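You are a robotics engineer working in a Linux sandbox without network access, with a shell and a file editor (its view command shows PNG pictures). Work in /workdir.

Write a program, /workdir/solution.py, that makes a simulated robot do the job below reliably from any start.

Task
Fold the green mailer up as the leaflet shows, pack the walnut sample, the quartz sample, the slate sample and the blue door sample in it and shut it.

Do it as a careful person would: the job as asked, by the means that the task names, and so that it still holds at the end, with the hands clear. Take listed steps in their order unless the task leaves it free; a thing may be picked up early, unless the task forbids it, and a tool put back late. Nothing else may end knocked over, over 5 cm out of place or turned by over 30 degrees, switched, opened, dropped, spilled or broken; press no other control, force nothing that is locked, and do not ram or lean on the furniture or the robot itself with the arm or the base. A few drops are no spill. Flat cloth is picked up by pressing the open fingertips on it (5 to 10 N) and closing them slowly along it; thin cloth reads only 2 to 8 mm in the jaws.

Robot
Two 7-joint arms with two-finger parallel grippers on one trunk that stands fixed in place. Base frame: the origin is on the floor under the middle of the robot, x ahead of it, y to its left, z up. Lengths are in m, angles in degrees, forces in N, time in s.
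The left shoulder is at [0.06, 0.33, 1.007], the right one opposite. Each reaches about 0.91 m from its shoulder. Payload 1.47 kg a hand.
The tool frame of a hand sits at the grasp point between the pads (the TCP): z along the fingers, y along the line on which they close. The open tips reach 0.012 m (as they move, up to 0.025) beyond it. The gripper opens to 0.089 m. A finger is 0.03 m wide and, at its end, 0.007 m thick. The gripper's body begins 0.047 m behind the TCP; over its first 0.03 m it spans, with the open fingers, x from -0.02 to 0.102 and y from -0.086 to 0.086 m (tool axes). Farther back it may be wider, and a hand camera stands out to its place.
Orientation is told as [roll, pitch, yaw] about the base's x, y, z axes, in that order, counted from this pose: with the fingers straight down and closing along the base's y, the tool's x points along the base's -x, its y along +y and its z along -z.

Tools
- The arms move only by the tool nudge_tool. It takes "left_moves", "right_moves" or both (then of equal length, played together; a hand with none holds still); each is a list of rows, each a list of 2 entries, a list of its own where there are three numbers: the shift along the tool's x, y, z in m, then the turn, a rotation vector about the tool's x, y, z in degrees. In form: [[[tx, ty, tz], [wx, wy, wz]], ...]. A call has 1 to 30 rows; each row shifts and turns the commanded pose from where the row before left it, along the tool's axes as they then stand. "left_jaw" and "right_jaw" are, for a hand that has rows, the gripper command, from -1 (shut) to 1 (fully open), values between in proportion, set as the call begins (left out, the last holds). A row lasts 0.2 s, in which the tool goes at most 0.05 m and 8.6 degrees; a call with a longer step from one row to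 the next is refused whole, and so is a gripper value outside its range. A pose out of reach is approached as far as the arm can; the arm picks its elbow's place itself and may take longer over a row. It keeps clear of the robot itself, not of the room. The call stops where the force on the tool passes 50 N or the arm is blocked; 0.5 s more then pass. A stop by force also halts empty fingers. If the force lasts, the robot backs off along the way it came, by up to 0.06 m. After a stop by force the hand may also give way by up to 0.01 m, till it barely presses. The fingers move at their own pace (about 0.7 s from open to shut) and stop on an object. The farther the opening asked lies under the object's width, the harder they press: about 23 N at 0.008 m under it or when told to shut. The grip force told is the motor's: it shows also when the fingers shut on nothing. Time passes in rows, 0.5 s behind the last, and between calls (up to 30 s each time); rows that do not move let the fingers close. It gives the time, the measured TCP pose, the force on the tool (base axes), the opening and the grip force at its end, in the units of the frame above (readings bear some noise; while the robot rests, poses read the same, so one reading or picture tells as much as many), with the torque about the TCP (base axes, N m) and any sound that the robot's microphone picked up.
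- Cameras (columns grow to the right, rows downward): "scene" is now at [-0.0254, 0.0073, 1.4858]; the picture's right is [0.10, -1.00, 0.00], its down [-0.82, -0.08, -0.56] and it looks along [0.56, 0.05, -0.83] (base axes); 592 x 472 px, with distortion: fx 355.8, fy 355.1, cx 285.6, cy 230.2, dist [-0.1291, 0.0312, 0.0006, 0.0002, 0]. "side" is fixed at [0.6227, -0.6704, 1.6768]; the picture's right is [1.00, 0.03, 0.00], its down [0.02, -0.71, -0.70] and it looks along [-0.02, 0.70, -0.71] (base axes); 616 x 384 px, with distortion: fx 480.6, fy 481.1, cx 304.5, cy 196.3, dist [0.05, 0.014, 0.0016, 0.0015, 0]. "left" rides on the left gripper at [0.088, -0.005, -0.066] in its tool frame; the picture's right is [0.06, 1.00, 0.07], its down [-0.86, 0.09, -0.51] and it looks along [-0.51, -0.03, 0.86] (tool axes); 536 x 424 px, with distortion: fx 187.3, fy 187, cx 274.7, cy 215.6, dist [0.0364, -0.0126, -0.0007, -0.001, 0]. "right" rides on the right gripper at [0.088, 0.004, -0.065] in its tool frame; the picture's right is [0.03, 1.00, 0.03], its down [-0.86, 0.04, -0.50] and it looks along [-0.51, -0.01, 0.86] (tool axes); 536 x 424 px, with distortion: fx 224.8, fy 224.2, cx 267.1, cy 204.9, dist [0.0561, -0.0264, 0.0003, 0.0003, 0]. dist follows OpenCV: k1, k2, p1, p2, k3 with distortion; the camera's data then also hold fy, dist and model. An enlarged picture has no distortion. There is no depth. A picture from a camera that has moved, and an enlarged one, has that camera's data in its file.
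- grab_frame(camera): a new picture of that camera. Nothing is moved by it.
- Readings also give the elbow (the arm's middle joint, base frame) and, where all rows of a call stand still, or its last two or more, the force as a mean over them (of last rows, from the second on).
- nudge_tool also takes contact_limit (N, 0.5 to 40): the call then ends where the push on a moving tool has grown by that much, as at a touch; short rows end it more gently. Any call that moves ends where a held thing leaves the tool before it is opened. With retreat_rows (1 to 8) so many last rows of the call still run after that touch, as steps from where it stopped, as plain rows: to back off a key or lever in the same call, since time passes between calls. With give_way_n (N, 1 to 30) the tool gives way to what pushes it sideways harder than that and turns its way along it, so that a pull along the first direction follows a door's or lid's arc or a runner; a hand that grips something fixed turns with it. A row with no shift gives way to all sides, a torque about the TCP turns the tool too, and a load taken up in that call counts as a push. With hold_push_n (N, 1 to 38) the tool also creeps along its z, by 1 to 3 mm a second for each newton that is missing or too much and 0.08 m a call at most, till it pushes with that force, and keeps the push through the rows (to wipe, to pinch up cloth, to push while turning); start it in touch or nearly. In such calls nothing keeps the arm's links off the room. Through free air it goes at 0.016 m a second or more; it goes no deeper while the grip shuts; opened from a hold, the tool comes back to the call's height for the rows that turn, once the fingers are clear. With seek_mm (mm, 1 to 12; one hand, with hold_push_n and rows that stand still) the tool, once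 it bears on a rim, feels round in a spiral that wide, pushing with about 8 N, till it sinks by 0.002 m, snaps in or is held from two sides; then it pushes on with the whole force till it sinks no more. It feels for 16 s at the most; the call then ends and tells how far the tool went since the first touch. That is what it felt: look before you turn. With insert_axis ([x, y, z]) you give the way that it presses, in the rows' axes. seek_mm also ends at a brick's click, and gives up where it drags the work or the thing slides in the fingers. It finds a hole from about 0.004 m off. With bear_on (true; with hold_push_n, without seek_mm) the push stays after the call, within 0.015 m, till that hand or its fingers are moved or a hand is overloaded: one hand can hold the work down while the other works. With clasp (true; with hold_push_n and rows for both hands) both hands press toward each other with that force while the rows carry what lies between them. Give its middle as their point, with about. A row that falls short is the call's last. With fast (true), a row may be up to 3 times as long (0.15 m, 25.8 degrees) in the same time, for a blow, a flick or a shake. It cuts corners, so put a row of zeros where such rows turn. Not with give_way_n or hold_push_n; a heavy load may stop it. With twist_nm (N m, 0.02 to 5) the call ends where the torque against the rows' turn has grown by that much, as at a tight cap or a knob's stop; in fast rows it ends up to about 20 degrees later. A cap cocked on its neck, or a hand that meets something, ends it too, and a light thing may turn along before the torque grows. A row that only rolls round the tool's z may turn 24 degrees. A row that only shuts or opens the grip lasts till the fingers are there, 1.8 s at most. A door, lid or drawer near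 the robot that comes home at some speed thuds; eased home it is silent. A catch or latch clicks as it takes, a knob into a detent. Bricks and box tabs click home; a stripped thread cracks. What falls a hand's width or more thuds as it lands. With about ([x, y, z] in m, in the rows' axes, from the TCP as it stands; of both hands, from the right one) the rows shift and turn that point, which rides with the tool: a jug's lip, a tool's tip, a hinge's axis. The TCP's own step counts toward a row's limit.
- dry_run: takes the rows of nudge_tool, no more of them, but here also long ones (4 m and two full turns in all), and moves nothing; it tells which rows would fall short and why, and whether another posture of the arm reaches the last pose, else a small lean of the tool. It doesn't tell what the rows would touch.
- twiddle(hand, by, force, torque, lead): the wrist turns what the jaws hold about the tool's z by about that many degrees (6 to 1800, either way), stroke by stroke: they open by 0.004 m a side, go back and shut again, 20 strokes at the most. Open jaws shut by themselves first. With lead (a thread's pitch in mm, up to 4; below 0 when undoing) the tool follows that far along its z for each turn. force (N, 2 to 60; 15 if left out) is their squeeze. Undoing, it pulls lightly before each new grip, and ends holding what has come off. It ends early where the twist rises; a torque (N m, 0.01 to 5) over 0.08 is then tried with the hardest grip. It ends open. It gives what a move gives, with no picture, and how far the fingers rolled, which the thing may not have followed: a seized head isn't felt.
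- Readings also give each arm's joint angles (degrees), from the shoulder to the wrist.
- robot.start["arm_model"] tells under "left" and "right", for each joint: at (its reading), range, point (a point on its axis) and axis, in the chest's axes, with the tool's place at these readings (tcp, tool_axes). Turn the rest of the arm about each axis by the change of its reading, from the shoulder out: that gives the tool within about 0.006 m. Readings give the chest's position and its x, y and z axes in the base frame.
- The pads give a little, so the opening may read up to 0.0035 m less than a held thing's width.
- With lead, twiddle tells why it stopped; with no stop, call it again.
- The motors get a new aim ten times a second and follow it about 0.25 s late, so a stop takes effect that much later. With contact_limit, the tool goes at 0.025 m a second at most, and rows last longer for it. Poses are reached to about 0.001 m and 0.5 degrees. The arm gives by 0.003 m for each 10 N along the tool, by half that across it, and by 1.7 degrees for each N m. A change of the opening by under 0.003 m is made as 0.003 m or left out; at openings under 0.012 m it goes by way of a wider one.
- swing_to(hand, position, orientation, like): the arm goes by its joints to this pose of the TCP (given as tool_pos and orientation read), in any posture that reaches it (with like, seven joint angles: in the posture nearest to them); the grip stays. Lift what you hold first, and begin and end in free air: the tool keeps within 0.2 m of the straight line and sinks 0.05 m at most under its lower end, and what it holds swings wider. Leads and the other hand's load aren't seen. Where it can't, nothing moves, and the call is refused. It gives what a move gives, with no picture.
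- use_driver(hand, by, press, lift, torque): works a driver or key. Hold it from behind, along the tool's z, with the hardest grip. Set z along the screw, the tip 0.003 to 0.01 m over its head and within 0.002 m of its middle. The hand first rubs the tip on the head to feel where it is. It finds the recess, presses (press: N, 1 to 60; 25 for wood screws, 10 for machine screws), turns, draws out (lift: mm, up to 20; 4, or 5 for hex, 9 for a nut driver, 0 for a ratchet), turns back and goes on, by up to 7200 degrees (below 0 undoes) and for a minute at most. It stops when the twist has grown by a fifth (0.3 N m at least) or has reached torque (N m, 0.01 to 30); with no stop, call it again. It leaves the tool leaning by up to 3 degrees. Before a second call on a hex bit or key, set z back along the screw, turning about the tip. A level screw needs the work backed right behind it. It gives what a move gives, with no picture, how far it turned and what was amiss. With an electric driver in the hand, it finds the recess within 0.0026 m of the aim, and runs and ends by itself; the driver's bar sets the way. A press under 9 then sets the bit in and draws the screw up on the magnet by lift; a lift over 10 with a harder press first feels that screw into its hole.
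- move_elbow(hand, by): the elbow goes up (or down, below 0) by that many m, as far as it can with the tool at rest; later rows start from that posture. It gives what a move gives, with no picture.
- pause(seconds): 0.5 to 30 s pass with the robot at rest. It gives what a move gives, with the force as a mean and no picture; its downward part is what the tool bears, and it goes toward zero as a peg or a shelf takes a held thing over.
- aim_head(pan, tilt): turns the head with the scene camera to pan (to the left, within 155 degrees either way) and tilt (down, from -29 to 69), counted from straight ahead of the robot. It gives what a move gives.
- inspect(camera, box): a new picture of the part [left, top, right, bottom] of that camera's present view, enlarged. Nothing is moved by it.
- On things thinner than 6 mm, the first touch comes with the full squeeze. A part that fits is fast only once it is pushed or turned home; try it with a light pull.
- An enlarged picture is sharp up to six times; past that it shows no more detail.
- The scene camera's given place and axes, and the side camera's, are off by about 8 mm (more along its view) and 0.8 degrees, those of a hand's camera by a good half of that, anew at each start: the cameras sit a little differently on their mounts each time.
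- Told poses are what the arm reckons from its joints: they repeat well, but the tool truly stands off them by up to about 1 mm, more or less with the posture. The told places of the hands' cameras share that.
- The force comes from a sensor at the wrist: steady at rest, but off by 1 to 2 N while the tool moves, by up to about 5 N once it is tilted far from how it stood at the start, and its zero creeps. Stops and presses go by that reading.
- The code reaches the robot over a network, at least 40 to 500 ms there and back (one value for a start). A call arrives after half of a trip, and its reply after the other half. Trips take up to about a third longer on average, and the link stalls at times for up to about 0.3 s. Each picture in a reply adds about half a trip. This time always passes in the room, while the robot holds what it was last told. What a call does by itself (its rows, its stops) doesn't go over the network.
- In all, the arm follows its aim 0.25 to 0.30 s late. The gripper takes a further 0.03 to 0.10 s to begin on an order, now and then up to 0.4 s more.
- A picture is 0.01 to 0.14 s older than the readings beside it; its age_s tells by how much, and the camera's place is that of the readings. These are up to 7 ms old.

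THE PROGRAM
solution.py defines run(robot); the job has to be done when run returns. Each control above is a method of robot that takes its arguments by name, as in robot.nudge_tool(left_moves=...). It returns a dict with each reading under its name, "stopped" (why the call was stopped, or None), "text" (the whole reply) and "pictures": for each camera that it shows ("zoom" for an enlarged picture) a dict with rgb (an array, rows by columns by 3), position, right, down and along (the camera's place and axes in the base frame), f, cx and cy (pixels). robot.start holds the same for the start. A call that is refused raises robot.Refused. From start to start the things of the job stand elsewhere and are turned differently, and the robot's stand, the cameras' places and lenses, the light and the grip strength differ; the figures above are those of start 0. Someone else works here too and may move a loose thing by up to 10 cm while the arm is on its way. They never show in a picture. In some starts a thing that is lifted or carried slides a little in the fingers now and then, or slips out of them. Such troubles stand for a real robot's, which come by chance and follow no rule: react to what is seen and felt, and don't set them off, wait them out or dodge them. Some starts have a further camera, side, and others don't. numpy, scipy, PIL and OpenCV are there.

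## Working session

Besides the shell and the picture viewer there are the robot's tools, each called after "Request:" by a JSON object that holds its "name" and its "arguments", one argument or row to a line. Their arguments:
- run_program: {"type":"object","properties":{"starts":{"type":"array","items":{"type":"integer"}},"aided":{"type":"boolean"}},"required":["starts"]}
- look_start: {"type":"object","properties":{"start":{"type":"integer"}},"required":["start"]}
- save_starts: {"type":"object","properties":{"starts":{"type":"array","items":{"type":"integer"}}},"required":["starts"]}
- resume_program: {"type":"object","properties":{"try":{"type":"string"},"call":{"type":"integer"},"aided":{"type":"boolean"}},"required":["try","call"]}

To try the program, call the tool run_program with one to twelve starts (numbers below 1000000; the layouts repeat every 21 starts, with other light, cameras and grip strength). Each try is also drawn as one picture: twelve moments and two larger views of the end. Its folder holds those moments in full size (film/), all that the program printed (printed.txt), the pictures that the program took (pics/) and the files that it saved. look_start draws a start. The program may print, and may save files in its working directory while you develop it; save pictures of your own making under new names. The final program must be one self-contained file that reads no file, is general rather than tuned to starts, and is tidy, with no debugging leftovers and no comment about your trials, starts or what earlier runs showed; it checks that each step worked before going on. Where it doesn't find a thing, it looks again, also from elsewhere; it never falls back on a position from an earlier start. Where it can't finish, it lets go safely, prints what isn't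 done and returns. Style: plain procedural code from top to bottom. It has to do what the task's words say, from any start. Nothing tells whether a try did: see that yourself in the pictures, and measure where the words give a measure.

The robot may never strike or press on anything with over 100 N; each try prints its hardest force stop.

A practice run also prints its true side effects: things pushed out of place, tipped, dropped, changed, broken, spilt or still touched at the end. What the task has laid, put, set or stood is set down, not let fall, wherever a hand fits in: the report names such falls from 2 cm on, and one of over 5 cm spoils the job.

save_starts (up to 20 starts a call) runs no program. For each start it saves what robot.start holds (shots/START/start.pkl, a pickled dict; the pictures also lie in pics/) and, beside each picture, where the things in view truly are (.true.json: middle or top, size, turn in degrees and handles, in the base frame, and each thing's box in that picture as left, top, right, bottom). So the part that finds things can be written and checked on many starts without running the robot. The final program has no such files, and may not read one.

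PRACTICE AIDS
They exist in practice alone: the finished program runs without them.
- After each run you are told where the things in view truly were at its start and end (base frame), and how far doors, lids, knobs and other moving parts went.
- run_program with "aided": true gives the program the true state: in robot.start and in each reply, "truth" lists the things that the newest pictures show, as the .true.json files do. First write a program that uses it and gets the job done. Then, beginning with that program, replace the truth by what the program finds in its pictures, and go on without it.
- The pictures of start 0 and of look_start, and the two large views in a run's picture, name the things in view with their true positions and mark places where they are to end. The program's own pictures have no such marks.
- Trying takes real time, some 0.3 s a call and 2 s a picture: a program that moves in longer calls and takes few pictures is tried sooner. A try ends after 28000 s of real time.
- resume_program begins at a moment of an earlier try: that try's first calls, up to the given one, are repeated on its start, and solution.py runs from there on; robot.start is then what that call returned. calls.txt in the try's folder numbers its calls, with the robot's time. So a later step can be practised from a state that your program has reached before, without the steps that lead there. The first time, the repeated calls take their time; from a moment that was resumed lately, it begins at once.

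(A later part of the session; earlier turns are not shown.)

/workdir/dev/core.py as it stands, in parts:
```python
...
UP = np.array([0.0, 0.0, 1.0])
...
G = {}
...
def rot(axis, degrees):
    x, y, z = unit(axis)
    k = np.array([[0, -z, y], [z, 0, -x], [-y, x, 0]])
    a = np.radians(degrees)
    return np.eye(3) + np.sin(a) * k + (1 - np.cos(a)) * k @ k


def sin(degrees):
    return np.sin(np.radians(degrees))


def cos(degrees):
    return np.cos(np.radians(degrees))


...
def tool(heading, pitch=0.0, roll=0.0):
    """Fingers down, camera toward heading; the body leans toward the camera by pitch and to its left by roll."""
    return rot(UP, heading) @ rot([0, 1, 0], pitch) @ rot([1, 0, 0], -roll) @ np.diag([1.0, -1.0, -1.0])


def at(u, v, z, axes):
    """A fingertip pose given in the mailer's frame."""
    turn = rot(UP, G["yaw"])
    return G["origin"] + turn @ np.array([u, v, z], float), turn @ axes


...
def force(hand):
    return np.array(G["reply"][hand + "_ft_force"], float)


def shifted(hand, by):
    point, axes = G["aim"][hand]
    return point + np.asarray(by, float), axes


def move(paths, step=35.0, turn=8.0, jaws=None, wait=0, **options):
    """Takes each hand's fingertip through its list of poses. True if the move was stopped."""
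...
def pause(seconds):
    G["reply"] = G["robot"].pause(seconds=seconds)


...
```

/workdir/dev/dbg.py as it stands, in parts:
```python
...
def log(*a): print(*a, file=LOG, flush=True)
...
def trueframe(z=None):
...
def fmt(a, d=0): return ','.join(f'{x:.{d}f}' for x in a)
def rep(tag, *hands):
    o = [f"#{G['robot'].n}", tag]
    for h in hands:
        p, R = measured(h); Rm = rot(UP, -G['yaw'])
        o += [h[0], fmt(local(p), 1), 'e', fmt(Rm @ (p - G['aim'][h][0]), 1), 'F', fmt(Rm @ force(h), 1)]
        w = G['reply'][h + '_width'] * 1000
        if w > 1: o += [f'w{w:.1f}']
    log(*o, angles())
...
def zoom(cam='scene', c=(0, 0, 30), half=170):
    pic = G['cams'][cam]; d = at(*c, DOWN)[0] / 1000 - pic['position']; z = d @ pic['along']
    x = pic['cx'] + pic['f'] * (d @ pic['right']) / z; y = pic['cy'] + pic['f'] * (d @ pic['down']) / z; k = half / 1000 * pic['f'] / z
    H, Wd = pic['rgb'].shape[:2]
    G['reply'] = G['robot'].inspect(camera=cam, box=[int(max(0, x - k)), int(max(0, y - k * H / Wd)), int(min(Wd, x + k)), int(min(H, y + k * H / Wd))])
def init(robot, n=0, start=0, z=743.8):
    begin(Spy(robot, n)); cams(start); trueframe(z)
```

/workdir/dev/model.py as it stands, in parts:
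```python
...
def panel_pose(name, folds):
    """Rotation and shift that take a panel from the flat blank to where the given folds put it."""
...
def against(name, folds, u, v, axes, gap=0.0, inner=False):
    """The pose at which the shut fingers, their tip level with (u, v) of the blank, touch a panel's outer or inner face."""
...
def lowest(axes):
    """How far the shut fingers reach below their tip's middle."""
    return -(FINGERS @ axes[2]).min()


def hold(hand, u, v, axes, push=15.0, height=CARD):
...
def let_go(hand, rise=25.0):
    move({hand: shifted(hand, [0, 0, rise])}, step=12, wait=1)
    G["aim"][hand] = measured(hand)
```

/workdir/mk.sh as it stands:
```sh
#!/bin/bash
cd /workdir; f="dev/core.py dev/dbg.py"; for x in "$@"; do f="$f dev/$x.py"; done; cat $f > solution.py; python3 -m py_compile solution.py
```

```bash
cd /workdir && ./lg
```

```text
[-18.1, 58.5, 21.4, 67.2, 43.7, 71.9, -116.9]
#24 seesaw r 25.0,-91.2,-2.0 e -0.0,-0.2,0.5 F -0.1,-0.2,1.4 F=-1 |0,-3,1 tilt 17
{'name': 'green mailer tuck flap', 'centre': [0.721, 0.024, 0.831], 'handles': [[0.738, 0.023, 0.836]], 'moves': 'turns', 'axis': [-0.02, -1.0, -0.05], 'pivot': [0.696, 0.025, 0.824], 'now': 0.0, 'shut_open': [90.0, 0.0]}
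#27 rel r 25.7,-92.3,13.8 e 0.7,-0.3,0.3 F -0.1,-0.4,-0.5 l -68.0,230.1,15.1 e 0.0,0.1,-1.9 F 0.3,-0.2,-0.1 F=-1 |2,-7,1 tilt 7
#29 down r -14.9,16.6,16.9 e 0.1,0.6,0.4 F 0.1,-0.3,0.6 l -68.1,230.1,15.0 e -0.1,0.1,-2.0 F 0.2,-0.6,-0.2 B=3 F=-1 lid=2 |3,-8,1 tilt 5
#35 hold r -14.8,16.9,10.0 e -4.7,4.5,12.8 F -0.7,-1.4,21.2 l -68.4,229.4,14.9 e -0.4,-0.6,-2.1 F -0.5,0.3,-0.7 B=8 lid=6 |3,-8,-0
#36 B25 l -68.7,228.4,44.6 e -0.7,-0.5,-2.1 F -1.3,0.1,-1.7 B=15 lid=10 tuck flap=1 |-0,-0,-0
#37 B55 l -68.0,178.6,129.6 e 0.0,-0.1,-2.2 F -0.1,0.9,-0.8 B=44 lid=11 tuck flap=2 |-0,-0,-0
#38 B95 l -70.7,57.2,181.1 e -2.7,1.9,-0.4 F -2.3,5.0,0.4 B=68 lid=28 tuck flap=3 |5,-2,10
#41 rel l -157.8,208.8,90.5 e 0.1,1.1,-1.4 F -0.1,0.2,0.0 B=27 lid=10 tuck flap=1 |5,-2,10
#44 under l -30.6,-105.9,-25.7 e -0.6,-0.5,-1.6 F 0.5,-3.5,-0.9 B=27 F=2 lid=10 |5,-1,10
[82.7, 45.6, -14.7, 156.7, 40.0, -57.7, 136.8]
#45 F30 l -31.9,-103.5,8.1 e -1.9,-0.3,-1.7 F -0.6,-3.0,-3.7 B=27 F=16 Lout=1 lid=10 Rout=1 |5,-0,10 tilt 7
#46 F90 l -31.3,-61.0,44.0 e -1.3,-0.6,-1.5 F 0.2,-3.4,-1.1 B=27 F=96 lid=10 |5,1,9
#47 F135 l -31.7,-26.9,37.7 e -1.7,-1.7,0.2 F -0.4,-6.2,2.2 B=27 F=136 Lfe=-3 lid=10 Rfe=-3 |5,3,8
#48 F150 l -32.2,-18.9,31.3 e -2.2,-2.4,2.2 F -2.5,-10.7,9.6 B=27 F=145 Lfe=-21 lid=10 Rfe=-21 |5,5,7
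#49 down l -32.5,-16.1,27.2 e -2.5,0.5,6.1 F -2.3,-8.4,12.9 B=27 F=151 Lfe=-42 lid=10 Rfe=-42 |5,5,7
#51 rel l -60.4,-109.3,89.2 e -0.4,0.7,-0.8 F 0.2,0.0,-0.3 B=27 F=92 Lfe=-31 lid=10 Rfe=-31 |5,5,7
#55 pinch l -30.3,-51.7,33.5 e -0.3,0.8,-1.5 F 0.2,-0.3,0.0 B=26 F=91 Lfe=-31 Rfe=-31 |-3,31,-12 tilt 27
   [56 nudge_tool] left hand out of reach, approached as far as the arm can: row 2 (row 2: joint 1 at its end (1 is at the shoulder); short by 0.014 m and 2.0 degrees)
#56 drag l -43.8,-75.4,33.9 e -13.8,-24.0,-1.1 F 0.1,-0.2,0.5 B=26 F=91 Lfe=-31 Rfe=-31 |-29,-2,-7 tilt 27
#58 free l -45.0,-77.1,89.5 e -15.0,-24.6,-0.5 F 0.2,-0.3,0.2 w40.0 B=26 F=91 Lfe=-31 Rfe=-31 |-30,7,-8 tilt 27
```

View /tmp/m.png

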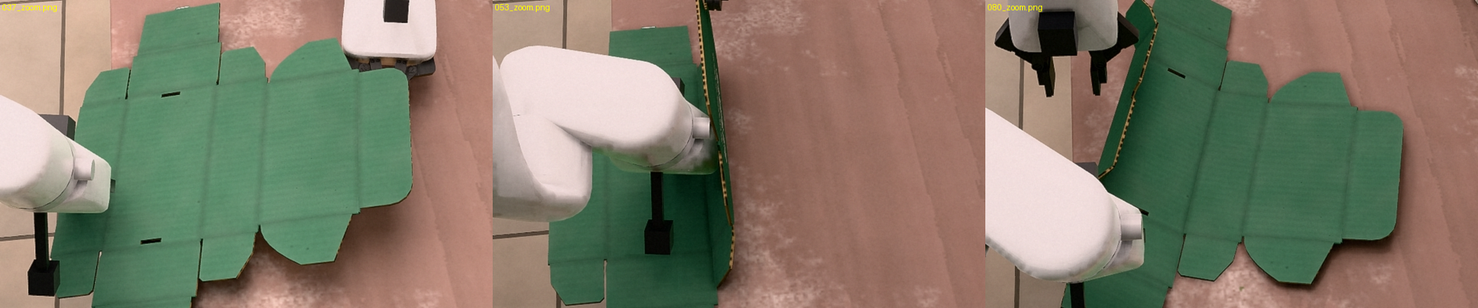

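```bash
cd /workdir
cat > dev/x6.py <<'EOF'
def J(h): log('   q',h,fmt(G['reply'][h+'_joint angles']))
def run(robot):
    init(robot,21); Z=G['origin'][2]
    H=tool(0,25,-10); O=tool(0,-60)
    move({'right':at(25,-92,40,H),'left':at(-150,215,90,O)})
    z=lowest(H)+3
    move({'right':at(25,-92,z+3,H),'left':at(-125,230,lowest(O)+5,O)})
    move({'right':at(25,-90,z-11,H)},step=4,wait=1); rep('seesaw','right')
    move({'left':at(-68,230,lowest(O)+5,O)},step=20)
    move({'right':at(25,-92,z+3,H)},step=4,wait=1); rep('rel','right','left'); 
    move({'right':[at(25,-92,z+30,H),at(-15,-12,z+30,H)]}); move({'right':at(-15,-12,z+6,H)},step=6)
    hold('right',-15,-12,H,22); rep('hold','right','left'); trueframe(); J('right')
    def B(a): return against('tuck',{'back':a-8,'lid':9,'tuck':3},-68,230,O)
    for A in ((15,25,35,45,55),(65,75,85),(95,103)):
        move({'left':[B(a) for a in A]},step=20,wait=1); rep('B%d'%A[-1],'left')
    pause(2)
    move({'left':[B(80),B(65),B(50),B(40)]},step=25); move({'left':shifted('left',[0,90,0])}); rep('rel','left')
    let_go('right'); rep('free'); trueframe()
    H=tool(180,25); O=tool(0,0,-20)
    move({'left':[at(-220,60,150,tool(90)),at(-60,10,90,H),at(15,16,40,H)],'right':[at(40,-60,80,O),at(60,-140,60,O),at(30,-140,30,O)]}); J('left')
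    hold('left',15,16,H,22); rep('hold','left'); trueframe()
    def E(a,d,gap=0):
        e=np.array([30,-51.4-57*cos(a),57*sin(a)]); return at(*(e+O[:,2]*d+O[:,1]*(13+gap)),O)
    def F(a,gap=0): return against('front',{'front':a},30,-51.4-44,tool(0,0,np.interp(a,[90,130],[-20,-10])),gap)
    move({'right':[E(0,-10,12),E(0,36,12),E(0,36,2)]},step=15); rep('under','right'); J('right')
    for A in (((0,36),(5,30),(12,25)),((20,21),(30,18)),((45,15),(60,14),(75,14))):
        move({'right':[E(*a,-2) for a in A]},step=8,wait=1); rep('E%d'%A[-1][0],'right')
    for A in ((90,105,120,135),(142,150)):
        move({'right':[F(a) for a in A]},step=10,wait=1); rep('F%d'%A[-1],'right')
    move({'right':shifted('right',[0,0,-8])},step=3,wait=1); rep('down','right')
    pause(4)
    move({'right':[F(a) for a in (135,110,90,70)]+[at(30,-90,85,O)]},step=15); rep('rel','right')
    let_go('left'); trueframe()
    V=tool(0)
    move({'left':[at(-10,0,90,H),at(-200,0,110,H)],'right':[G['aim']['right'],at(30,-53,90,V)]},jaws={'right':40})
    move({'right':at(30,-52.5,35,V)}); move({'right':G['aim']['right']},jaws={'right':0}); rep('pinch','right')
    G['origin'][:2]=530,0; G['yaw']=-90
    move({'right':at(30,-52.5,35,V)},step=15); rep('drag','right')
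    move({'right':G['aim']['right']},jaws={'right':40}); move({'right':at(30,-52.5,90,V)}); rep('free','right'); trueframe()
    H=tool(0,33); O=tool(0,-50)
    move({'right':[at(125,-15,80,H)],'left':[at(-220,120,150,tool(90)),at(-170,200,110,O)]},jaws={'right':0})
    hold('right',125,-15,H,22); rep('hold','right'); trueframe()
    move({'left':B(35)})
    for A in ((50,65,80,95),(110,125),(135,146)):
        move({'left':[B(a) for a in A]},step=20,wait=1); rep('B%d'%A[-1],'left')
    zoom('side',(0,0,50),250)
    O2=tool(0,-25,8)
    def BB(a,v,u=0): return against('lid' if v>125 else 'back',{'back':a},u,v,O2)
    move({'left':BB(140,170,-20)},step=15,wait=1); rep('slide','left')
    move({'left':BB(141,97,20)},step=15,wait=1); rep('slide','left')
    move({'left':BB(150,97,20)},step=5,wait=1); rep('B150','left'); J('left')
    for i in range(2): move({'left':shifted('left',[0,0,-4])},step=3,wait=1); rep('down','left')
    pause(4); zoom('side',(0,0,50),250)
    move({'left':[BB(140,97,20),BB(130,170,-20)]+[B(a) for a in (125,110,95,80,70)]},step=20); rep('rel','left')
    move({'left':shifted('left',[0,110,0])}); let_go('right',80); rep('free'); zoom('side',(0,0,50),250)
EOF
./mk.sh model x6
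```

```text
(no output)
```

Request:
{"name": "resume_program", "arguments": {
  "try": "020_start0",
  "call": 21,
  "aided": true
}}

```text
start 0: the program ran to its end; ended at 180 s after 66 calls; force stops 0; side effects: none; picture: runs/023_start0/film.png
truly, at the start (base frame, m): green mailer middle [0.51, 0.157, 0.746], turned -84.0 degrees; walnut sample middle [0.625, 0.413, 0.752], turned -129.0 degrees; green mailer inside top [0.514, 0.157, 0.747], turned -84.0 degrees; quartz sample middle [0.732, -0.159, 0.752], turned -62.0 degrees; slate sample middle [0.794, -0.055, 0.752], turned 124.0 degrees; blue door sample middle [0.599, 0.499, 0.752], turned 50.0 degrees; green mailer left inner wall middle [0.491, 0.347, 0.746], turned to 0.0 degrees (shut 90.0, open 0.0); green mailer left wall top middle [0.494, 0.316, 0.746], turned to -0.0 degrees (shut 90.0, open 0.0); green mailer left outer wall middle [0.497, 0.284, 0.746], turned to -0.0 degrees (shut 90.0, open 0.0); green mailer left back ear middle [0.577, 0.281, 0.746], turned to 0.0 degrees (shut 90.0, open 0.0); green mailer left front ear middle [0.42, 0.266, 0.746], turned to -0.0 degrees (shut 90.0, open 0.0); green mailer left lid wing middle [0.658, 0.28, 0.746], turned to 0.0 degrees (shut 90.0, open 0.0); green mailer back wall middle [0.59, 0.165, 0.746], turned to -0.0 degrees (shut 90.0, open 0.0); green mailer front wall middle [0.43, 0.149, 0.746], turned to -0.0 degrees (shut 90.0, open 0.0); green mailer lid middle [0.669, 0.173, 0.746], turned to -0.0 degrees (shut 90.0, open 0.0)
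truly, at the end (base frame, m): green mailer middle [0.529, -0.001, 0.746], turned -90.0 degrees; walnut sample middle [0.625, 0.413, 0.752], turned -129.0 degrees; green mailer inside top [0.533, -0.001, 0.747], turned -90.0 degrees; quartz sample middle [0.619, -0.4, 0.752], turned 0.0 degrees; slate sample middle [0.54, -0.429, 0.752], turned 90.0 degrees; blue door sample middle [0.599, 0.499, 0.752], turned 50.0 degrees; green mailer right front ear middle [0.471, -0.118, 0.773], turned to -6.9 degrees (shut 90.0, open 0.0); green mailer right lid wing middle [0.588, -0.11, 0.854], turned to 0.0 degrees (shut 90.0, open 0.0); green mailer right outer wall middle [0.528, -0.129, 0.746], turned to -0.0 degrees (shut 90.0, open 0.0); green mailer right wall top middle [0.528, -0.161, 0.746], turned to 0.3 degrees (shut 90.0, open 0.0); green mailer right back ear middle [0.585, -0.119, 0.773], turned to -7.1 degrees (shut 90.0, open 0.0); green mailer right inner wall middle [0.528, -0.192, 0.746], turned to -0.0 degrees (shut 90.0, open 0.0); green mailer left lid wing middle [0.59, 0.107, 0.853], turned to 0.4 degrees (shut 90.0, open 0.0); green mailer front wall middle [0.475, -0.001, 0.774], turned to 83.8 degrees (shut 90.0, open 0.0); green mailer lid middle [0.589, -0.001, 0.853], turned to 1.4 degrees (shut 90.0, open 0.0); green mailer back wall middle [0.583, -0.001, 0.775], turned to 84.9 degrees (shut 90.0, open 0.0)
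truly, parts that move: green mailer left inner wall turns from 90 (shut) to 0 (open) degrees: 0 at the start, 0 to 0 on the way, 0 at the end; green mailer left wall top turns from 90 (shut) to 0 (open) degrees: -0 at the start, -0 to -0 on the way, 0 at the end; green mailer left outer wall turns from 90 (shut) to 0 (open) degrees: -0 at the start, -0.1 to 0.1 on the way, 0.1 at the end; green mailer left back ear turns from 90 (shut) to 0 (open) degrees: 0 at the start, -20.1 to 0 on the way, -20.1 at the end; green mailer left front ear turns from 90 (shut) to 0 (open) degrees: -0 at the start, -19.7 to 0.2 on the way, -5.1 at the end; green mailer left lid wing turns from 90 (shut) to 0 (open) degrees: 0 at the start, 0 to 0.4 on the way, 0.4 at the end; green mailer back wall turns from 90 (shut) to 0 (open) degrees: -0 at the start, -0.1 to 145.2 on the way, 84.9 at the end; green mailer front wall turns from 90 (shut) to 0 (open) degrees: -0 at the start, -1.6 to 143.5 on the way, 83.8 at the end
```

```bash
cd /workdir && ./lg
```

```text
#24 seesaw r 25.0,-89.6,-0.9 e 0.0,0.4,0.0 F -0.1,-0.0,1.4 F=-2 |-0,-1,1 tilt 13
#26 rel r 25.8,-91.5,12.7 e 0.8,0.5,-0.4 F 0.0,-0.3,-0.3 l -68.1,230.1,16.4 e -0.1,0.1,-1.6 F 0.4,0.2,0.2 F=-2 |2,-8,1 tilt 8
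#34 hold r -15.5,-10.7,9.1 e -3.8,3.9,12.9 F -1.0,-0.5,19.8 l -68.3,229.8,16.7 e -0.3,-0.2,-1.3 F -0.1,0.6,-0.5 B=8 lid=6 |3,-8,1
   q right 15,29,27,128,22,0,107
#35 B55 l -68.6,178.9,131.1 e -0.6,0.2,-0.6 F 0.2,1.3,-0.5 B=44 lid=11 tuck flap=2 |-0,0,0
#36 B85 l -67.8,87.4,177.5 e 0.2,0.8,-0.6 F 0.4,1.2,0.8 B=76 lid=10 tuck flap=2 |-0,0,0
#37 B103 l -68.5,30.7,180.3 e -0.5,0.7,0.1 F -0.4,1.5,0.4 B=94 lid=10 tuck flap=2 |-0,0,0
#40 rel l -157.4,208.2,91.3 e 0.6,-0.0,-0.6 F 0.4,0.4,0.0 B=47 lid=1 |-0,0,0
#41 free B=46 |2,-3,0
   q left 20,22,10,121,38,31,86
#48 hold l 13.6,17.0,8.7 e 3.7,5.4,13.2 F 2.0,0.9,19.9 B=46 |1,0,0
#49 under r 29.5,-109.1,-39.3 e -0.5,1.1,-0.3 F 0.1,-0.3,-0.5 B=46 |0,-0,0
   q right 100,32,-41,141,24,5,132
#50 E12 r 29.7,-109.5,-16.6 e -0.3,-0.6,-1.2 F 0.2,-4.1,-3.5 B=46 F=15 |0,-0,0
#51 E30 r 29.7,-105.8,6.9 e -0.3,-0.9,-0.9 F 0.6,-4.3,-2.2 B=46 F=32 |0,-0,0
#52 E75 r 30.1,-73.1,36.6 e 0.1,-1.4,-1.5 F -0.3,-3.7,-3.5 B=46 F=77 |0,-0,0
#53 F135 r 27.7,-27.1,39.0 e -2.3,-3.8,3.4 F 3.4,-15.8,8.1 B=46 F=129 |0,-0,0
#54 F150 r 25.5,-20.8,32.2 e -4.5,-5.9,6.0 F 3.3,-21.6,13.1 B=46 F=137 Lfe=-4 Rfe=-4 |-2,3,0
#55 down r 24.7,-18.4,27.4 e -5.3,-3.5,9.2 F 4.4,-21.6,19.8 B=46 F=143 Lfe=-16 Rfe=-16 |-2,3,0
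#57 rel r 30.0,-90.1,85.2 e 0.0,-0.1,0.2 F 0.3,-0.1,-0.2 B=46 F=68 Lfe=-7 Rfe=-7 |-2,3,0
#61 pinch r 29.6,-50.5,38.4 e -0.4,2.0,3.4 F 0.2,0.8,4.0 w2.8 B=38 F=90 Lfe=-5 Rfe=-7 |2,1,-1
#62 drag r 28.6,-51.6,38.3 e -1.4,0.9,3.3 F -0.8,-2.1,6.0 w2.8 B=38 F=90 Lfe=-5 Rfe=-7 |1,-0,0
#64 free r 30.0,-52.3,91.2 e 0.0,0.2,1.2 F -0.2,0.3,0.0 w40.0 B=38 F=84 Lfe=-5 Rfe=-7 |1,-0,0
#71 hold r 125.3,-13.6,11.0 e -1.7,4.9,12.1 F -0.6,-1.5,21.9 B=38 F=84 Rfe=-7 |-0,1,0
#73 B95 l -68.0,55.3,180.4 e -0.0,0.4,-1.1 F 0.2,0.8,0.4 F=84 lid=5 Rfe=-7 Rout=1 tuck flap=1 |0,0,0 tilt 1
#74 B125 l -67.8,-36.3,157.4 e 0.2,0.3,-0.8 F -0.1,0.8,0.7 F=84 lid=7 Rfe=-7 tuck flap=1 |0,-1,0
#75 B146 l -67.9,-86.0,115.7 e 0.1,0.5,-1.4 F 0.2,1.5,1.2 Lfe=-5 lid=12 Rbe=-2 Rfe=-7 tuck flap=1 |0,-1,0
#77 slide l -19.5,-33.1,84.1 e 0.5,0.6,-0.5 F 1.0,0.7,1.4 F=84 lid=7 Rbe=-3 Rfe=-7 tuck flap=1 |0,-1,0
#78 slide l 19.5,23.6,37.6 e -0.5,2.0,0.4 F -0.9,1.2,4.7 B=137 F=84 lid=1 Rbe=-5 Rfe=-7 tuck flap=1 |0,-1,0
#79 B150 l 19.6,21.8,35.6 e -0.4,5.5,3.6 F -0.1,4.4,6.1 B=140 F=84 lid=1 Rbe=-7 Rfe=-7 tuck flap=1 |0,-1,0
   q left -2,40,35,102,6,40,-72
#80 down l 19.7,21.3,34.2 e -0.3,4.9,6.2 F -1.7,1.4,11.0 B=142 F=84 Lbe=-10 lid=1 Rbe=-10 Rfe=-7 |0,-1,0
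#81 down l 20.3,22.1,31.9 e 0.3,5.8,7.9 F -1.5,1.5,13.4 B=144 F=84 Lbe=-15 lid=1 Rbe=-15 Rfe=-7 |0,-1,0
#84 rel l -67.3,136.9,160.8 e 0.7,-0.2,-0.5 F 0.4,-0.1,-0.1 F=84 lid=2 Rbe=-7 Rfe=-7 tuck flap=1 |0,-1,0
#86 free B=85 F=84 lid=1 Rbe=-7 Rfe=-7 |0,-2,0
```

View /tmp/m.png

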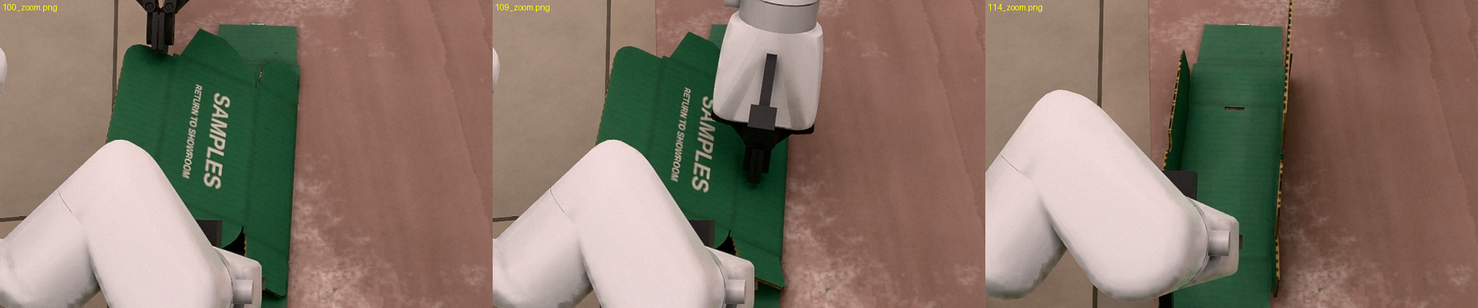

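```bash
cd /workdir
cat >> dev/dbg.py <<'EOF'
def J(h): log('   q',h,fmt(G['reply'][h+'_joint angles']))
EOF
cat > dev/x7.py <<'EOF'
def run(robot):
    init(robot,86); Z=G['origin'][2]
    H=tool(0,30,-5)
    move({'right':[at(125,-15,90,H),at(10,-5,90,H)],'left':[at(-220,60,150,tool(90)),at(-200,-60,90,tool(180,20)),at(-130,-95,80,tool(180,20))]})
    hold('right',10,-5,H,20); rep('hold','right'); trueframe(); J('right'); J('left')
    def FE(e,gap=0):
        O=tool(180,20,np.interp(e,[30,130],[12,-10]))
        return against('left front ear',{'front':89,'left front ear':e},-95-30,-51.4-lowest(O)-4,O,gap)
    move({'left':FE(-10,10)})
    for A in ((0,15,30),(45,60),(75,90),(105,120),(135,145)):
        move({'left':[FE(a) for a in A]},step=10,wait=1); rep('FE%d'%A[-1],'left')
    pause(2); zoom('side',(-50,0,30),150)
    move({'left':[FE(a) for a in (130,110,90,70)]+[at(-175,-30,25,tool(180,20))]},step=15,wait=1); rep('rel','left')
    def BE(e,gap=0):
        O=tool(180,np.interp(e,[50,130],[33,22]),np.interp(e,[10,90],[-5,18]))
        return against('left back ear',{'back':89,'left back ear':e},-95-30,51.4+lowest(O)+4,O,gap)
    O=tool(180,33,-5)
    move({'left':[at(-175,20,25,O),at(-175,90,25,O),BE(-10,10)]})
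    for A in ((0,15,30),(45,60),(75,90),(105,120),(135,145)):
        move({'left':[BE(a) for a in A]},step=10,wait=1); rep('BE%d'%A[-1],'left')
        if A[-1]==60: zoom('side',(-50,0,30),150)
    pause(2); zoom('side',(-50,0,30),150); J('left')
    move({'left':[BE(a) for a in (130,110,90,70)]+[at(-175,10,25,tool(180,20)),at(-235,0,25,tool(180,0))]},step=15,wait=1); rep('rel','left')
    zoom('side',(-50,0,30),150); zoom('scene',(-50,0,30),150); rep('end')
EOF
./mk.sh model x7
```

```text
(no output)
```

Request:
{"name": "resume_program", "arguments": {
  "try": "023_start0",
  "call": 86,
  "aided": true
}}

```text
start 0: the program crashed; ended at 221 s after 25 calls; force stops 0; side effects: sample mailer left back ear is still touched; sample mailer front is still touched; sample mailer left front ear is still touched; picture: runs/024_start0/film.png
truly, at the start (base frame, m): green mailer middle [0.51, 0.157, 0.746], turned -84.0 degrees; walnut sample middle [0.625, 0.413, 0.752], turned -129.0 degrees; green mailer inside top [0.514, 0.157, 0.747], turned -84.0 degrees; quartz sample middle [0.732, -0.159, 0.752], turned -62.0 degrees; slate sample middle [0.794, -0.055, 0.752], turned 124.0 degrees; blue door sample middle [0.599, 0.499, 0.752], turned 50.0 degrees; green mailer left inner wall middle [0.491, 0.347, 0.746], turned to 0.0 degrees (shut 90.0, open 0.0); green mailer left wall top middle [0.494, 0.316, 0.746], turned to -0.0 degrees (shut 90.0, open 0.0); green mailer left outer wall middle [0.497, 0.284, 0.746], turned to -0.0 degrees (shut 90.0, open 0.0); green mailer left back ear middle [0.577, 0.281, 0.746], turned to 0.0 degrees (shut 90.0, open 0.0); green mailer left front ear middle [0.42, 0.266, 0.746], turned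 to -0.0 degrees (shut 90.0, open 0.0); green mailer left lid wing middle [0.658, 0.28, 0.746], turned to 0.0 degrees (shut 90.0, open 0.0); green mailer back wall middle [0.59, 0.165, 0.746], turned to -0.0 degrees (shut 90.0, open 0.0); green mailer front wall middle [0.43, 0.149, 0.746], turned to -0.0 degrees (shut 90.0, open 0.0); green mailer lid middle [0.669, 0.173, 0.746], turned to -0.0 degrees (shut 90.0, open 0.0)
truly, at the end (base frame, m): green mailer middle [0.53, -0.002, 0.746], turned -91.0 degrees; walnut sample middle [0.625, 0.413, 0.752], turned -129.0 degrees; green mailer inside top [0.534, -0.002, 0.747], turned -91.0 degrees; quartz sample middle [0.619, -0.4, 0.752], turned 0.0 degrees; blue door sample middle [0.599, 0.499, 0.752], turned 50.0 degrees; green mailer left back ear middle [0.57, 0.076, 0.774], turned to 137.8 degrees (shut 90.0, open 0.0); green mailer left front ear middle [0.497, 0.082, 0.775], turned to 121.8 degrees (shut 90.0, open 0.0); green mailer left outer wall middle [0.533, 0.126, 0.746], turned to 0.0 degrees (shut 90.0, open 0.0); green mailer front wall middle [0.476, -0.001, 0.774], turned to 84.4 degrees (shut 90.0, open 0.0); green mailer back wall middle [0.584, -0.003, 0.775], turned to 86.2 degrees (shut 90.0, open 0.0); green mailer left wall top middle [0.533, 0.158, 0.746], turned to 0.0 degrees (shut 90.0, open 0.0); green mailer left lid wing middle [0.59, 0.105, 0.854], turned to 0.4 degrees (shut 90.0, open 0.0); green mailer lid middle [0.588, -0.003, 0.853], turned to 1.1 degrees (shut 90.0, open 0.0); green mailer left inner wall middle [0.534, 0.189, 0.746], turned to 0.0 degrees (shut 90.0, open 0.0); green mailer right front ear middle [0.472, -0.118, 0.773], turned to -6.9 degrees (shut 90.0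, open 0.0); green mailer right outer wall middle [0.528, -0.129, 0.746], turned to 0.1 degrees (shut 90.0, open 0.0)
truly, parts that move: green mailer left inner wall turns from 90 (shut) to 0 (open) degrees: 0 at the start, 0 to 0 on the way, 0 at the end; green mailer left wall top turns from 90 (shut) to 0 (open) degrees: -0 at the start, -0 to -0 on the way, 0 at the end; green mailer left outer wall turns from 90 (shut) to 0 (open) degrees: -0 at the start, -0.1 to 0.1 on the way, 0 at the end; green mailer left back ear turns from 90 (shut) to 0 (open) degrees: 0 at the start, -20.1 to 137.8 on the way, 137.8 at the end; green mailer left front ear turns from 90 (shut) to 0 (open) degrees: -0 at the start, -19.7 to 140.4 on the way, 121.8 at the end; green mailer left lid wing turns from 90 (shut) to 0 (open) degrees: 0 at the start, 0 to 0.4 on the way, 0.4 at the end; green mailer back wall turns from 90 (shut) to 0 (open) degrees: -0 at the start, -0.1 to 145.2 on the way, 86.2 at the end; green mailer front wall turns from 90 (shut) to 0 (open) degrees: -0 at the start, -1.6 to 143.5 on the way, 84.4 at the end
Traceback (most recent call last):
  File "solution.py", line 278, in run
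    pause(2); zoom('side',(-50,0,30),150); J('left')
                                           ~^^^^^^^^
  File "solution.py", line 176, in J
    def J(h): log('   q',h,fmt(G['reply'][h+'_joint angles']))
                               ~~~~~~~~~~^^^^^^^^^^^^^^^^^^^
KeyError: 'left_joint angles'
```

```bash
cd /workdir && ./lg
```

```text
#93 hold r 10.1,-4.8,13.1 e -1.5,2.1,11.2 F -0.4,-1.1,19.1 B=85 F=85 Lfe=-5 lid=1 Rbe=-7 Rfe=-7 |0,-0,0
   q right 59,31,-33,118,76,40,61
   q left 2,-1,19,143,34,36,83
#95 FE30 l -129.5,-50.8,10.9 e -0.2,0.1,-0.7 F 0.3,-1.9,-0.3 B=85 F=86 Lfe=24 lid=1 Rbe=-7 Rfe=-7 |0,-0,0
#96 FE60 l -124.5,-33.8,10.8 e 0.4,0.4,-0.6 F -0.8,-2.0,0.2 B=84 F=85 Lbe=-7 Lfe=54 lid=1 Rfe=-7 |1,2,-2
#97 FE90 l -110.9,-20.3,11.2 e -0.3,1.2,-0.1 F -0.8,-0.4,-0.2 B=84 F=85 Lbe=-7 Lfe=88 lid=1 Rfe=-7 |1,2,-2
#98 FE120 l -94.4,-16.5,11.3 e 0.0,0.8,-0.6 F -1.1,-0.3,0.0 B=84 F=84 Lbe=-7 Lfe=118 lid=1 Rfe=-7 |1,2,-2
#99 FE145 l -79.6,-19.4,11.5 e 0.4,1.2,-0.4 F -0.4,0.4,-0.2 B=84 F=84 Lbe=-7 Lfe=140 lid=1 Rfe=-7 |1,2,-2
#102 rel l -174.5,-29.4,24.0 e 0.5,0.6,-1.0 F 0.4,-0.2,-0.2 B=84 F=84 Lbe=-7 Lfe=80 lid=1 Rfe=-7 |1,2,-2
#104 BE30 l -129.6,52.1,13.3 e 0.0,0.6,-0.5 F -0.3,0.9,0.6 B=93 F=84 Lbe=26 Lfe=80 lid=1 Rfe=-7 |1,2,-1
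#105 BE60 l -125.0,35.6,14.0 e -0.2,1.4,-0.4 F -1.1,1.7,0.4 B=93 F=84 Lbe=53 Lfe=80 lid=1 Rfe=-7 |1,1,-1
#107 BE90 l -110.2,22.2,13.5 e 0.3,0.6,-0.8 F -0.6,-0.2,0.6 B=92 F=84 Lbe=88 Lfe=80 lid=1 Rfe=-7 |1,1,-1
#108 BE120 l -93.7,18.7,12.4 e -0.6,0.6,-1.0 F -1.6,-0.0,0.6 B=91 F=84 Lbe=116 Lfe=80 lid=1 Rfe=-7 |1,1,-1
#109 BE145 l -79.4,22.6,12.4 e -0.5,0.3,-0.6 F -3.5,-0.6,0.5 B=86 F=84 Lbe=138 Lfe=122 lid=1 Rfe=-7 |1,1,-1
```

View /tmp/m.png

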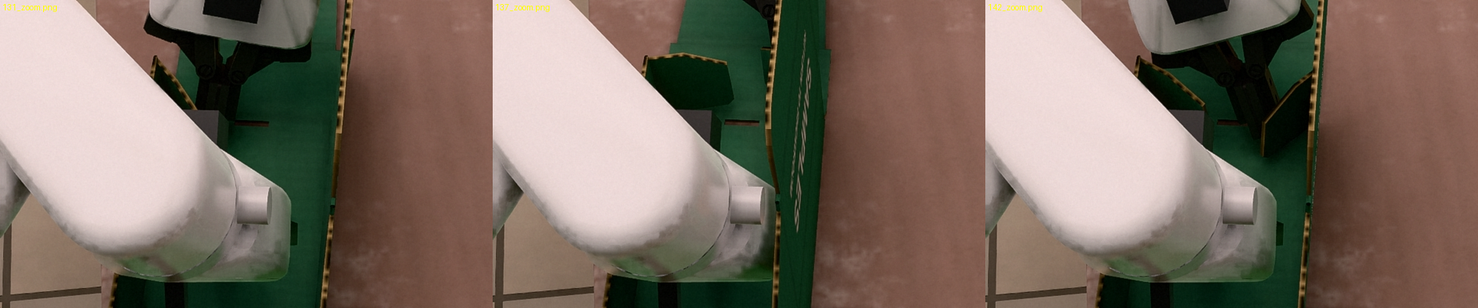

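```bash
cd /workdir
python3 - <<'EOF'
s=open('/workdir/dev/dbg.py').read()
s=s.replace("G['reply'] = G['robot'].inspect(","G['robot'].inspect(")
open('/workdir/dev/dbg.py','w').write(s)
EOF
cat > dev/x8.py <<'EOF'
def run(robot):
    init(robot,110); Z=G['origin'][2]
    def BE(e,gap=0):
        O=tool(180,np.interp(e,[50,130],[33,22]),np.interp(e,[10,90],[-5,18]))
        return against('left back ear',{'back':89,'left back ear':e},-95-30,51.4+lowest(O)+4,O,gap)
    move({'left':[BE(a) for a in (130,110,90,70)]+[at(-175,10,25,tool(180,20)),at(-260,0,110,tool(180,0))]},step=15,wait=1); rep('rel','left')
    O=tool(270)
    def T(u,z,w=44,v=-20): return at(u-w/2-6.4,v,z-(54.3-np.sqrt(55**2-(w/2-9)**2)),O)
    move({'left':[at(-260,-20,110,tool(h)) for h in (90,0,-90)]+[T(-232,6)]},jaws={'left':44}); J('left'); trueframe()
    move({'left':T(-232,-6)},step=3,contact_limit=3); rep('table','left')
    move({'left':shifted('left',[0,0,0.3])},wait=2); f0=force('left')
    move({'left':shifted('left',rot(UP,G['yaw'])@[20,0,0])},step=2,contact_limit=2.5); rep('edge','left')
    off=G['aim']['left'][0]-T(-219.4,0)[0]; log(off)
    def edge(o,t,pre=3,lag=0):
        R,s=panel_pose('left inner',{'left outer':o,'left top':t,'left inner':t}); e=R@[-219.4,0,0]+s
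        p=T(e[0]+pre,e[2]-lag); return p[0]+off,p[1]
    for A in (((0,0),),((2,2),(4,4)),((7,6),(10,8)),((14,9),(20,10)),((27,10),(35,10)),((45,10,3,4),(60,9,3,10)),((75,8,-3,18),(88,8,-5,22))):
        move({'left':[edge(*a) for a in A]},step=8,wait=1); rep('S%d'%A[-1][0],'left')
    zoom('side',(-50,0,50),150)
    for P in ([(-85,97)],[(-70,88)],[(-58,75)],[(-52,62)],[(-51,50)],[(-51,40)]):
        move({'left':[T(*p,v=0) for p in P]},step=6,wait=1); rep('R%s'%P,'left')
    zoom('side',(-50,0,50),150); zoom('scene',(-50,0,50),150)
    def C(w,z,wn): return at(-101+wn/2,0,z,O)
    ws=[44,36,28,21,15,11]; zs=[36,32,29,27,27,27]
    for w,wn,z in zip(ws,ws[1:]+[11],zs):
        move({'left':[G['aim']['left'],C(w,z,wn)]},jaws={'left':w},step=4,wait=1); rep('C%d'%w,'left')
    zoom('side',(-50,0,50),150); zoom('scene',(-50,0,50),150)
EOF
./mk.sh model x8
```

```text
(no output)
```

Request:
{"name": "resume_program", "arguments": {
  "try": "024_start0",
  "call": 110,
  "aided": true
}}

```text
start 0: the program ran to its end; ended at 280 s after 30 calls; force stops 0; side effects: sample mailer left front ear is still touched; sample mailer left back ear is still touched; sample mailer front is still touched; picture: runs/025_start0/film.png
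truly, at the start (base frame, m): green mailer middle [0.51, 0.157, 0.746], turned -84.0 degrees; walnut sample middle [0.625, 0.413, 0.752], turned -129.0 degrees; green mailer inside top [0.514, 0.157, 0.747], turned -84.0 degrees; quartz sample middle [0.732, -0.159, 0.752], turned -62.0 degrees; slate sample middle [0.794, -0.055, 0.752], turned 124.0 degrees; blue door sample middle [0.599, 0.499, 0.752], turned 50.0 degrees; green mailer left inner wall middle [0.491, 0.347, 0.746], turned to 0.0 degrees (shut 90.0, open 0.0); green mailer left wall top middle [0.494, 0.316, 0.746], turned to -0.0 degrees (shut 90.0, open 0.0); green mailer left outer wall middle [0.497, 0.284, 0.746], turned to -0.0 degrees (shut 90.0, open 0.0); green mailer left back ear middle [0.577, 0.281, 0.746], turned to 0.0 degrees (shut 90.0, open 0.0); green mailer left front ear middle [0.42, 0.266, 0.746], turned to -0.0 degrees (shut 90.0, open 0.0); green mailer left lid wing middle [0.658, 0.28, 0.746], turned to 0.0 degrees (shut 90.0, open 0.0); green mailer back wall middle [0.59, 0.165, 0.746], turned to -0.0 degrees (shut 90.0, open 0.0); green mailer front wall middle [0.43, 0.149, 0.746], turned to -0.0 degrees (shut 90.0, open 0.0); green mailer lid middle [0.669, 0.173, 0.746], turned to -0.0 degrees (shut 90.0, open 0.0)
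truly, at the end (base frame, m): green mailer middle [0.531, -0.002, 0.746], turned -91.0 degrees; walnut sample middle [0.625, 0.413, 0.752], turned -129.0 degrees; green mailer inside top [0.535, -0.002, 0.747], turned -91.0 degrees; quartz sample middle [0.619, -0.4, 0.752], turned 0.0 degrees; slate sample middle [0.54, -0.429, 0.752], turned 90.0 degrees; blue door sample middle [0.599, 0.499, 0.752], turned 50.0 degrees; green mailer left front ear middle [0.499, 0.088, 0.776], turned to 103.1 degrees (shut 90.0, open 0.0); green mailer left back ear middle [0.566, 0.087, 0.776], turned to 103.2 degrees (shut 90.0, open 0.0); green mailer front wall middle [0.476, -0.001, 0.774], turned to 83.3 degrees (shut 90.0, open 0.0); green mailer left outer wall middle [0.533, 0.126, 0.746], turned to 0.0 degrees (shut 90.0, open 0.0); green mailer back wall middle [0.587, -0.003, 0.774], turned to 81.5 degrees (shut 90.0, open 0.0); green mailer left wall top middle [0.533, 0.158, 0.746], turned to 0.0 degrees (shut 90.0, open 0.0); green mailer left lid wing middle [0.599, 0.105, 0.853], turned to 0.4 degrees (shut 90.0, open 0.0); green mailer lid middle [0.597, -0.003, 0.853], turned to 1.1 degrees (shut 90.0, open 0.0); green mailer right front ear middle [0.471, -0.118, 0.773], turned to -6.9 degrees (shut 90.0, open 0.0); green mailer right outer wall middle [0.529, -0.129, 0.746], turned to 0.1 degrees (shut 90.0, open 0.0)
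truly, parts that move: green mailer left inner wall turns from 90 (shut) to 0 (open) degrees: 0 at the start, 0 to 0 on the way, -0 at the end; green mailer left wall top turns from 90 (shut) to 0 (open) degrees: -0 at the start, -0 to -0 on the way, 0 at the end; green mailer left outer wall turns from 90 (shut) to 0 (open) degrees: -0 at the start, -0 to -0 on the way, 0 at the end; green mailer left back ear turns from 90 (shut) to 0 (open) degrees: 0 at the start, -7.1 to 137.8 on the way, 103.2 at the end; green mailer left front ear turns from 90 (shut) to 0 (open) degrees: -0 at the start, -5.1 to 140.4 on the way, 103.1 at the end; green mailer left lid wing turns from 90 (shut) to 0 (open) degrees: 0 at the start, 0 to 0.4 on the way, 0.4 at the end; green mailer back wall turns from 90 (shut) to 0 (open) degrees: -0 at the start, -0 to 93.3 on the way, 81.5 at the end; green mailer front wall turns from 90 (shut) to 0 (open) degrees: -0 at the start, -0 to 86 on the way, 83.3 at the end
```

```bash
cd /workdir && ./lg
```

```text
#111 rel l -259.0,-0.7,111.2 e 1.0,-0.7,1.2 F -0.3,-0.6,0.1 B=82 F=84 Lbe=78 Lfe=80 lid=1 Rbe=-7 Rfe=-7 |-0,-0,0
   q left -0,18,9,131,-5,32,-168
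#114 table l -259.7,-19.3,-0.6 e 0.0,0.0,0.0 F 0.5,-0.5,0.2 w43.7 B=82 F=84 Lbe=78 Lfe=80 lid=1 Rbe=-7 Rfe=-7 |0,1,-0
#116 edge l -250.6,-19.1,1.0 e 0.0,0.0,0.0 F -0.0,0.6,2.2 w43.7 B=82 F=84 Lfe=80 lid=1 Rbe=-7 Rfe=-7 |0,1,-0
[1.  2.7 1.9]
#117 S0 l -248.2,-19.6,0.6 e -0.6,-0.5,-0.4 F -0.7,0.7,3.1 w43.9 B=82 F=84 Lfe=80 lid=1 Rbe=-7 Rfe=-7 |0,1,-0
#118 S4 l -246.5,-19.9,16.2 e -0.1,-0.8,-1.5 F 0.1,-0.3,-0.1 w43.7 B=82 F=84 Lfe=80 lid=1 Rbe=-7 Rfe=-7 |0,1,-0
#119 S10 l -241.6,-20.3,37.0 e -0.3,-1.2,-1.0 F 0.0,-0.2,0.4 w43.7 B=82 F=84 Lbe=78 Lfe=80 lid=1 Rbe=-7 Rfe=-7 |0,1,-0
#120 S20 l -230.8,-19.7,59.5 e 0.1,-0.6,-1.3 F 0.1,-0.2,0.5 w43.7 B=82 F=84 Lbe=78 Lfe=80 lid=1 Rbe=-7 Rfe=-7 |0,1,-0
#121 S35 l -212.6,-19.9,84.6 e -0.3,-0.8,-1.3 F 0.2,0.1,0.2 w43.7 B=82 F=84 Lbe=78 Lfe=80 lid=1 Rbe=-7 Rfe=-7 |0,1,-0
#122 S60 l -170.3,-19.7,102.0 e 0.7,-0.6,-1.8 F 0.4,-0.1,0.1 w43.7 B=82 F=84 Lbe=78 Lfe=80 lid=1 Rbe=-7 Rfe=-7 |0,1,-0
#123 S88 l -123.0,-20.1,98.4 e 0.6,-1.0,-1.8 F 0.3,-0.4,0.2 w43.7 B=82 F=84 Lbe=78 Lfe=80 lid=1 Rbe=-7 Rfe=-7 |0,1,-0
#125 R[(-85, 97)] l -113.6,-1.0,94.5 e -0.2,-1.0,-1.6 F 0.5,-0.6,0.1 w43.7 B=82 F=84 Lbe=78 Lfe=80 lid=1 Rbe=-7 Rfe=-7 |0,1,-0
#126 R[(-70, 88)] l -98.5,-0.9,85.3 e -0.1,-0.9,-1.8 F 0.2,-0.1,0.6 w43.7 B=82 F=84 Lbe=78 Lfe=80 lid=1 Rbe=-7 Rfe=-7 |0,1,-0
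#127 R[(-58, 75)] l -86.6,-0.7,71.8 e -0.2,-0.7,-2.3 F 0.1,-0.2,0.3 w43.7 B=82 F=84 Lbe=78 Lfe=80 lid=1 Rbe=-7 Rfe=-7 |0,1,-0
#128 R[(-52, 62)] l -80.4,-0.9,59.0 e 0.0,-0.9,-2.1 F 0.0,-0.5,0.1 w43.7 B=82 F=84 Lbe=78 Lfe=80 lid=1 Rfe=-7 |0,1,-0
#129 R[(-51, 50)] l -79.5,-0.8,47.7 e -0.1,-0.8,-1.4 F -0.1,0.3,1.9 w43.7 B=82 F=84 Lbe=77 Lfe=79 lid=1 Rfe=-7 |0,1,-0
#130 R[(-51, 40)] l -79.5,-0.8,39.1 e -0.1,-0.8,-0.0 F -0.3,-1.5,4.4 w46.0 B=82 F=83 Lbe=98 Lfe=100 lid=1 Rfe=-7 |0,1,-0
#133 C44 l -82.8,-0.8,35.3 e 0.2,-0.8,-0.7 F -0.1,-0.9,3.3 w46.0 B=82 F=84 Lbe=99 Lfe=101 lid=1 Rfe=-7 |0,1,-0
#134 C36 l -87.1,-0.5,31.2 e -0.1,-0.5,-0.8 F 0.2,-1.0,3.3 w38.9 B=82 F=84 Lbe=103 Lfe=104 lid=1 Rfe=-7 |0,1,-0
#135 C28 l -90.1,-0.7,29.1 e 0.4,-0.7,0.1 F 0.1,-0.3,4.0 w31.5 B=83 F=84 Lbe=106 Lfe=108 lid=1 Rfe=-7 |0,1,-0
#136 C21 l -91.1,-0.3,29.1 e 2.4,-0.3,2.1 F 1.8,-1.2,6.9 w30.4 B=82 F=84 Lbe=106 Lfe=106 lid=1 Rfe=-7 |0,1,-0
#137 C15 l -92.6,-0.2,29.6 e 2.9,-0.2,2.6 F 1.3,-0.6,7.2 w29.7 B=82 F=83 Lbe=103 Lfe=103 lid=1 Rfe=-7 |0,1,-0
#138 C11 l -92.8,-0.2,29.6 e 2.7,-0.2,2.6 F 1.4,-0.6,7.4 w29.7 B=82 F=83 Lbe=103 Lfe=103 lid=1 Rfe=-7 |0,1,-0
```

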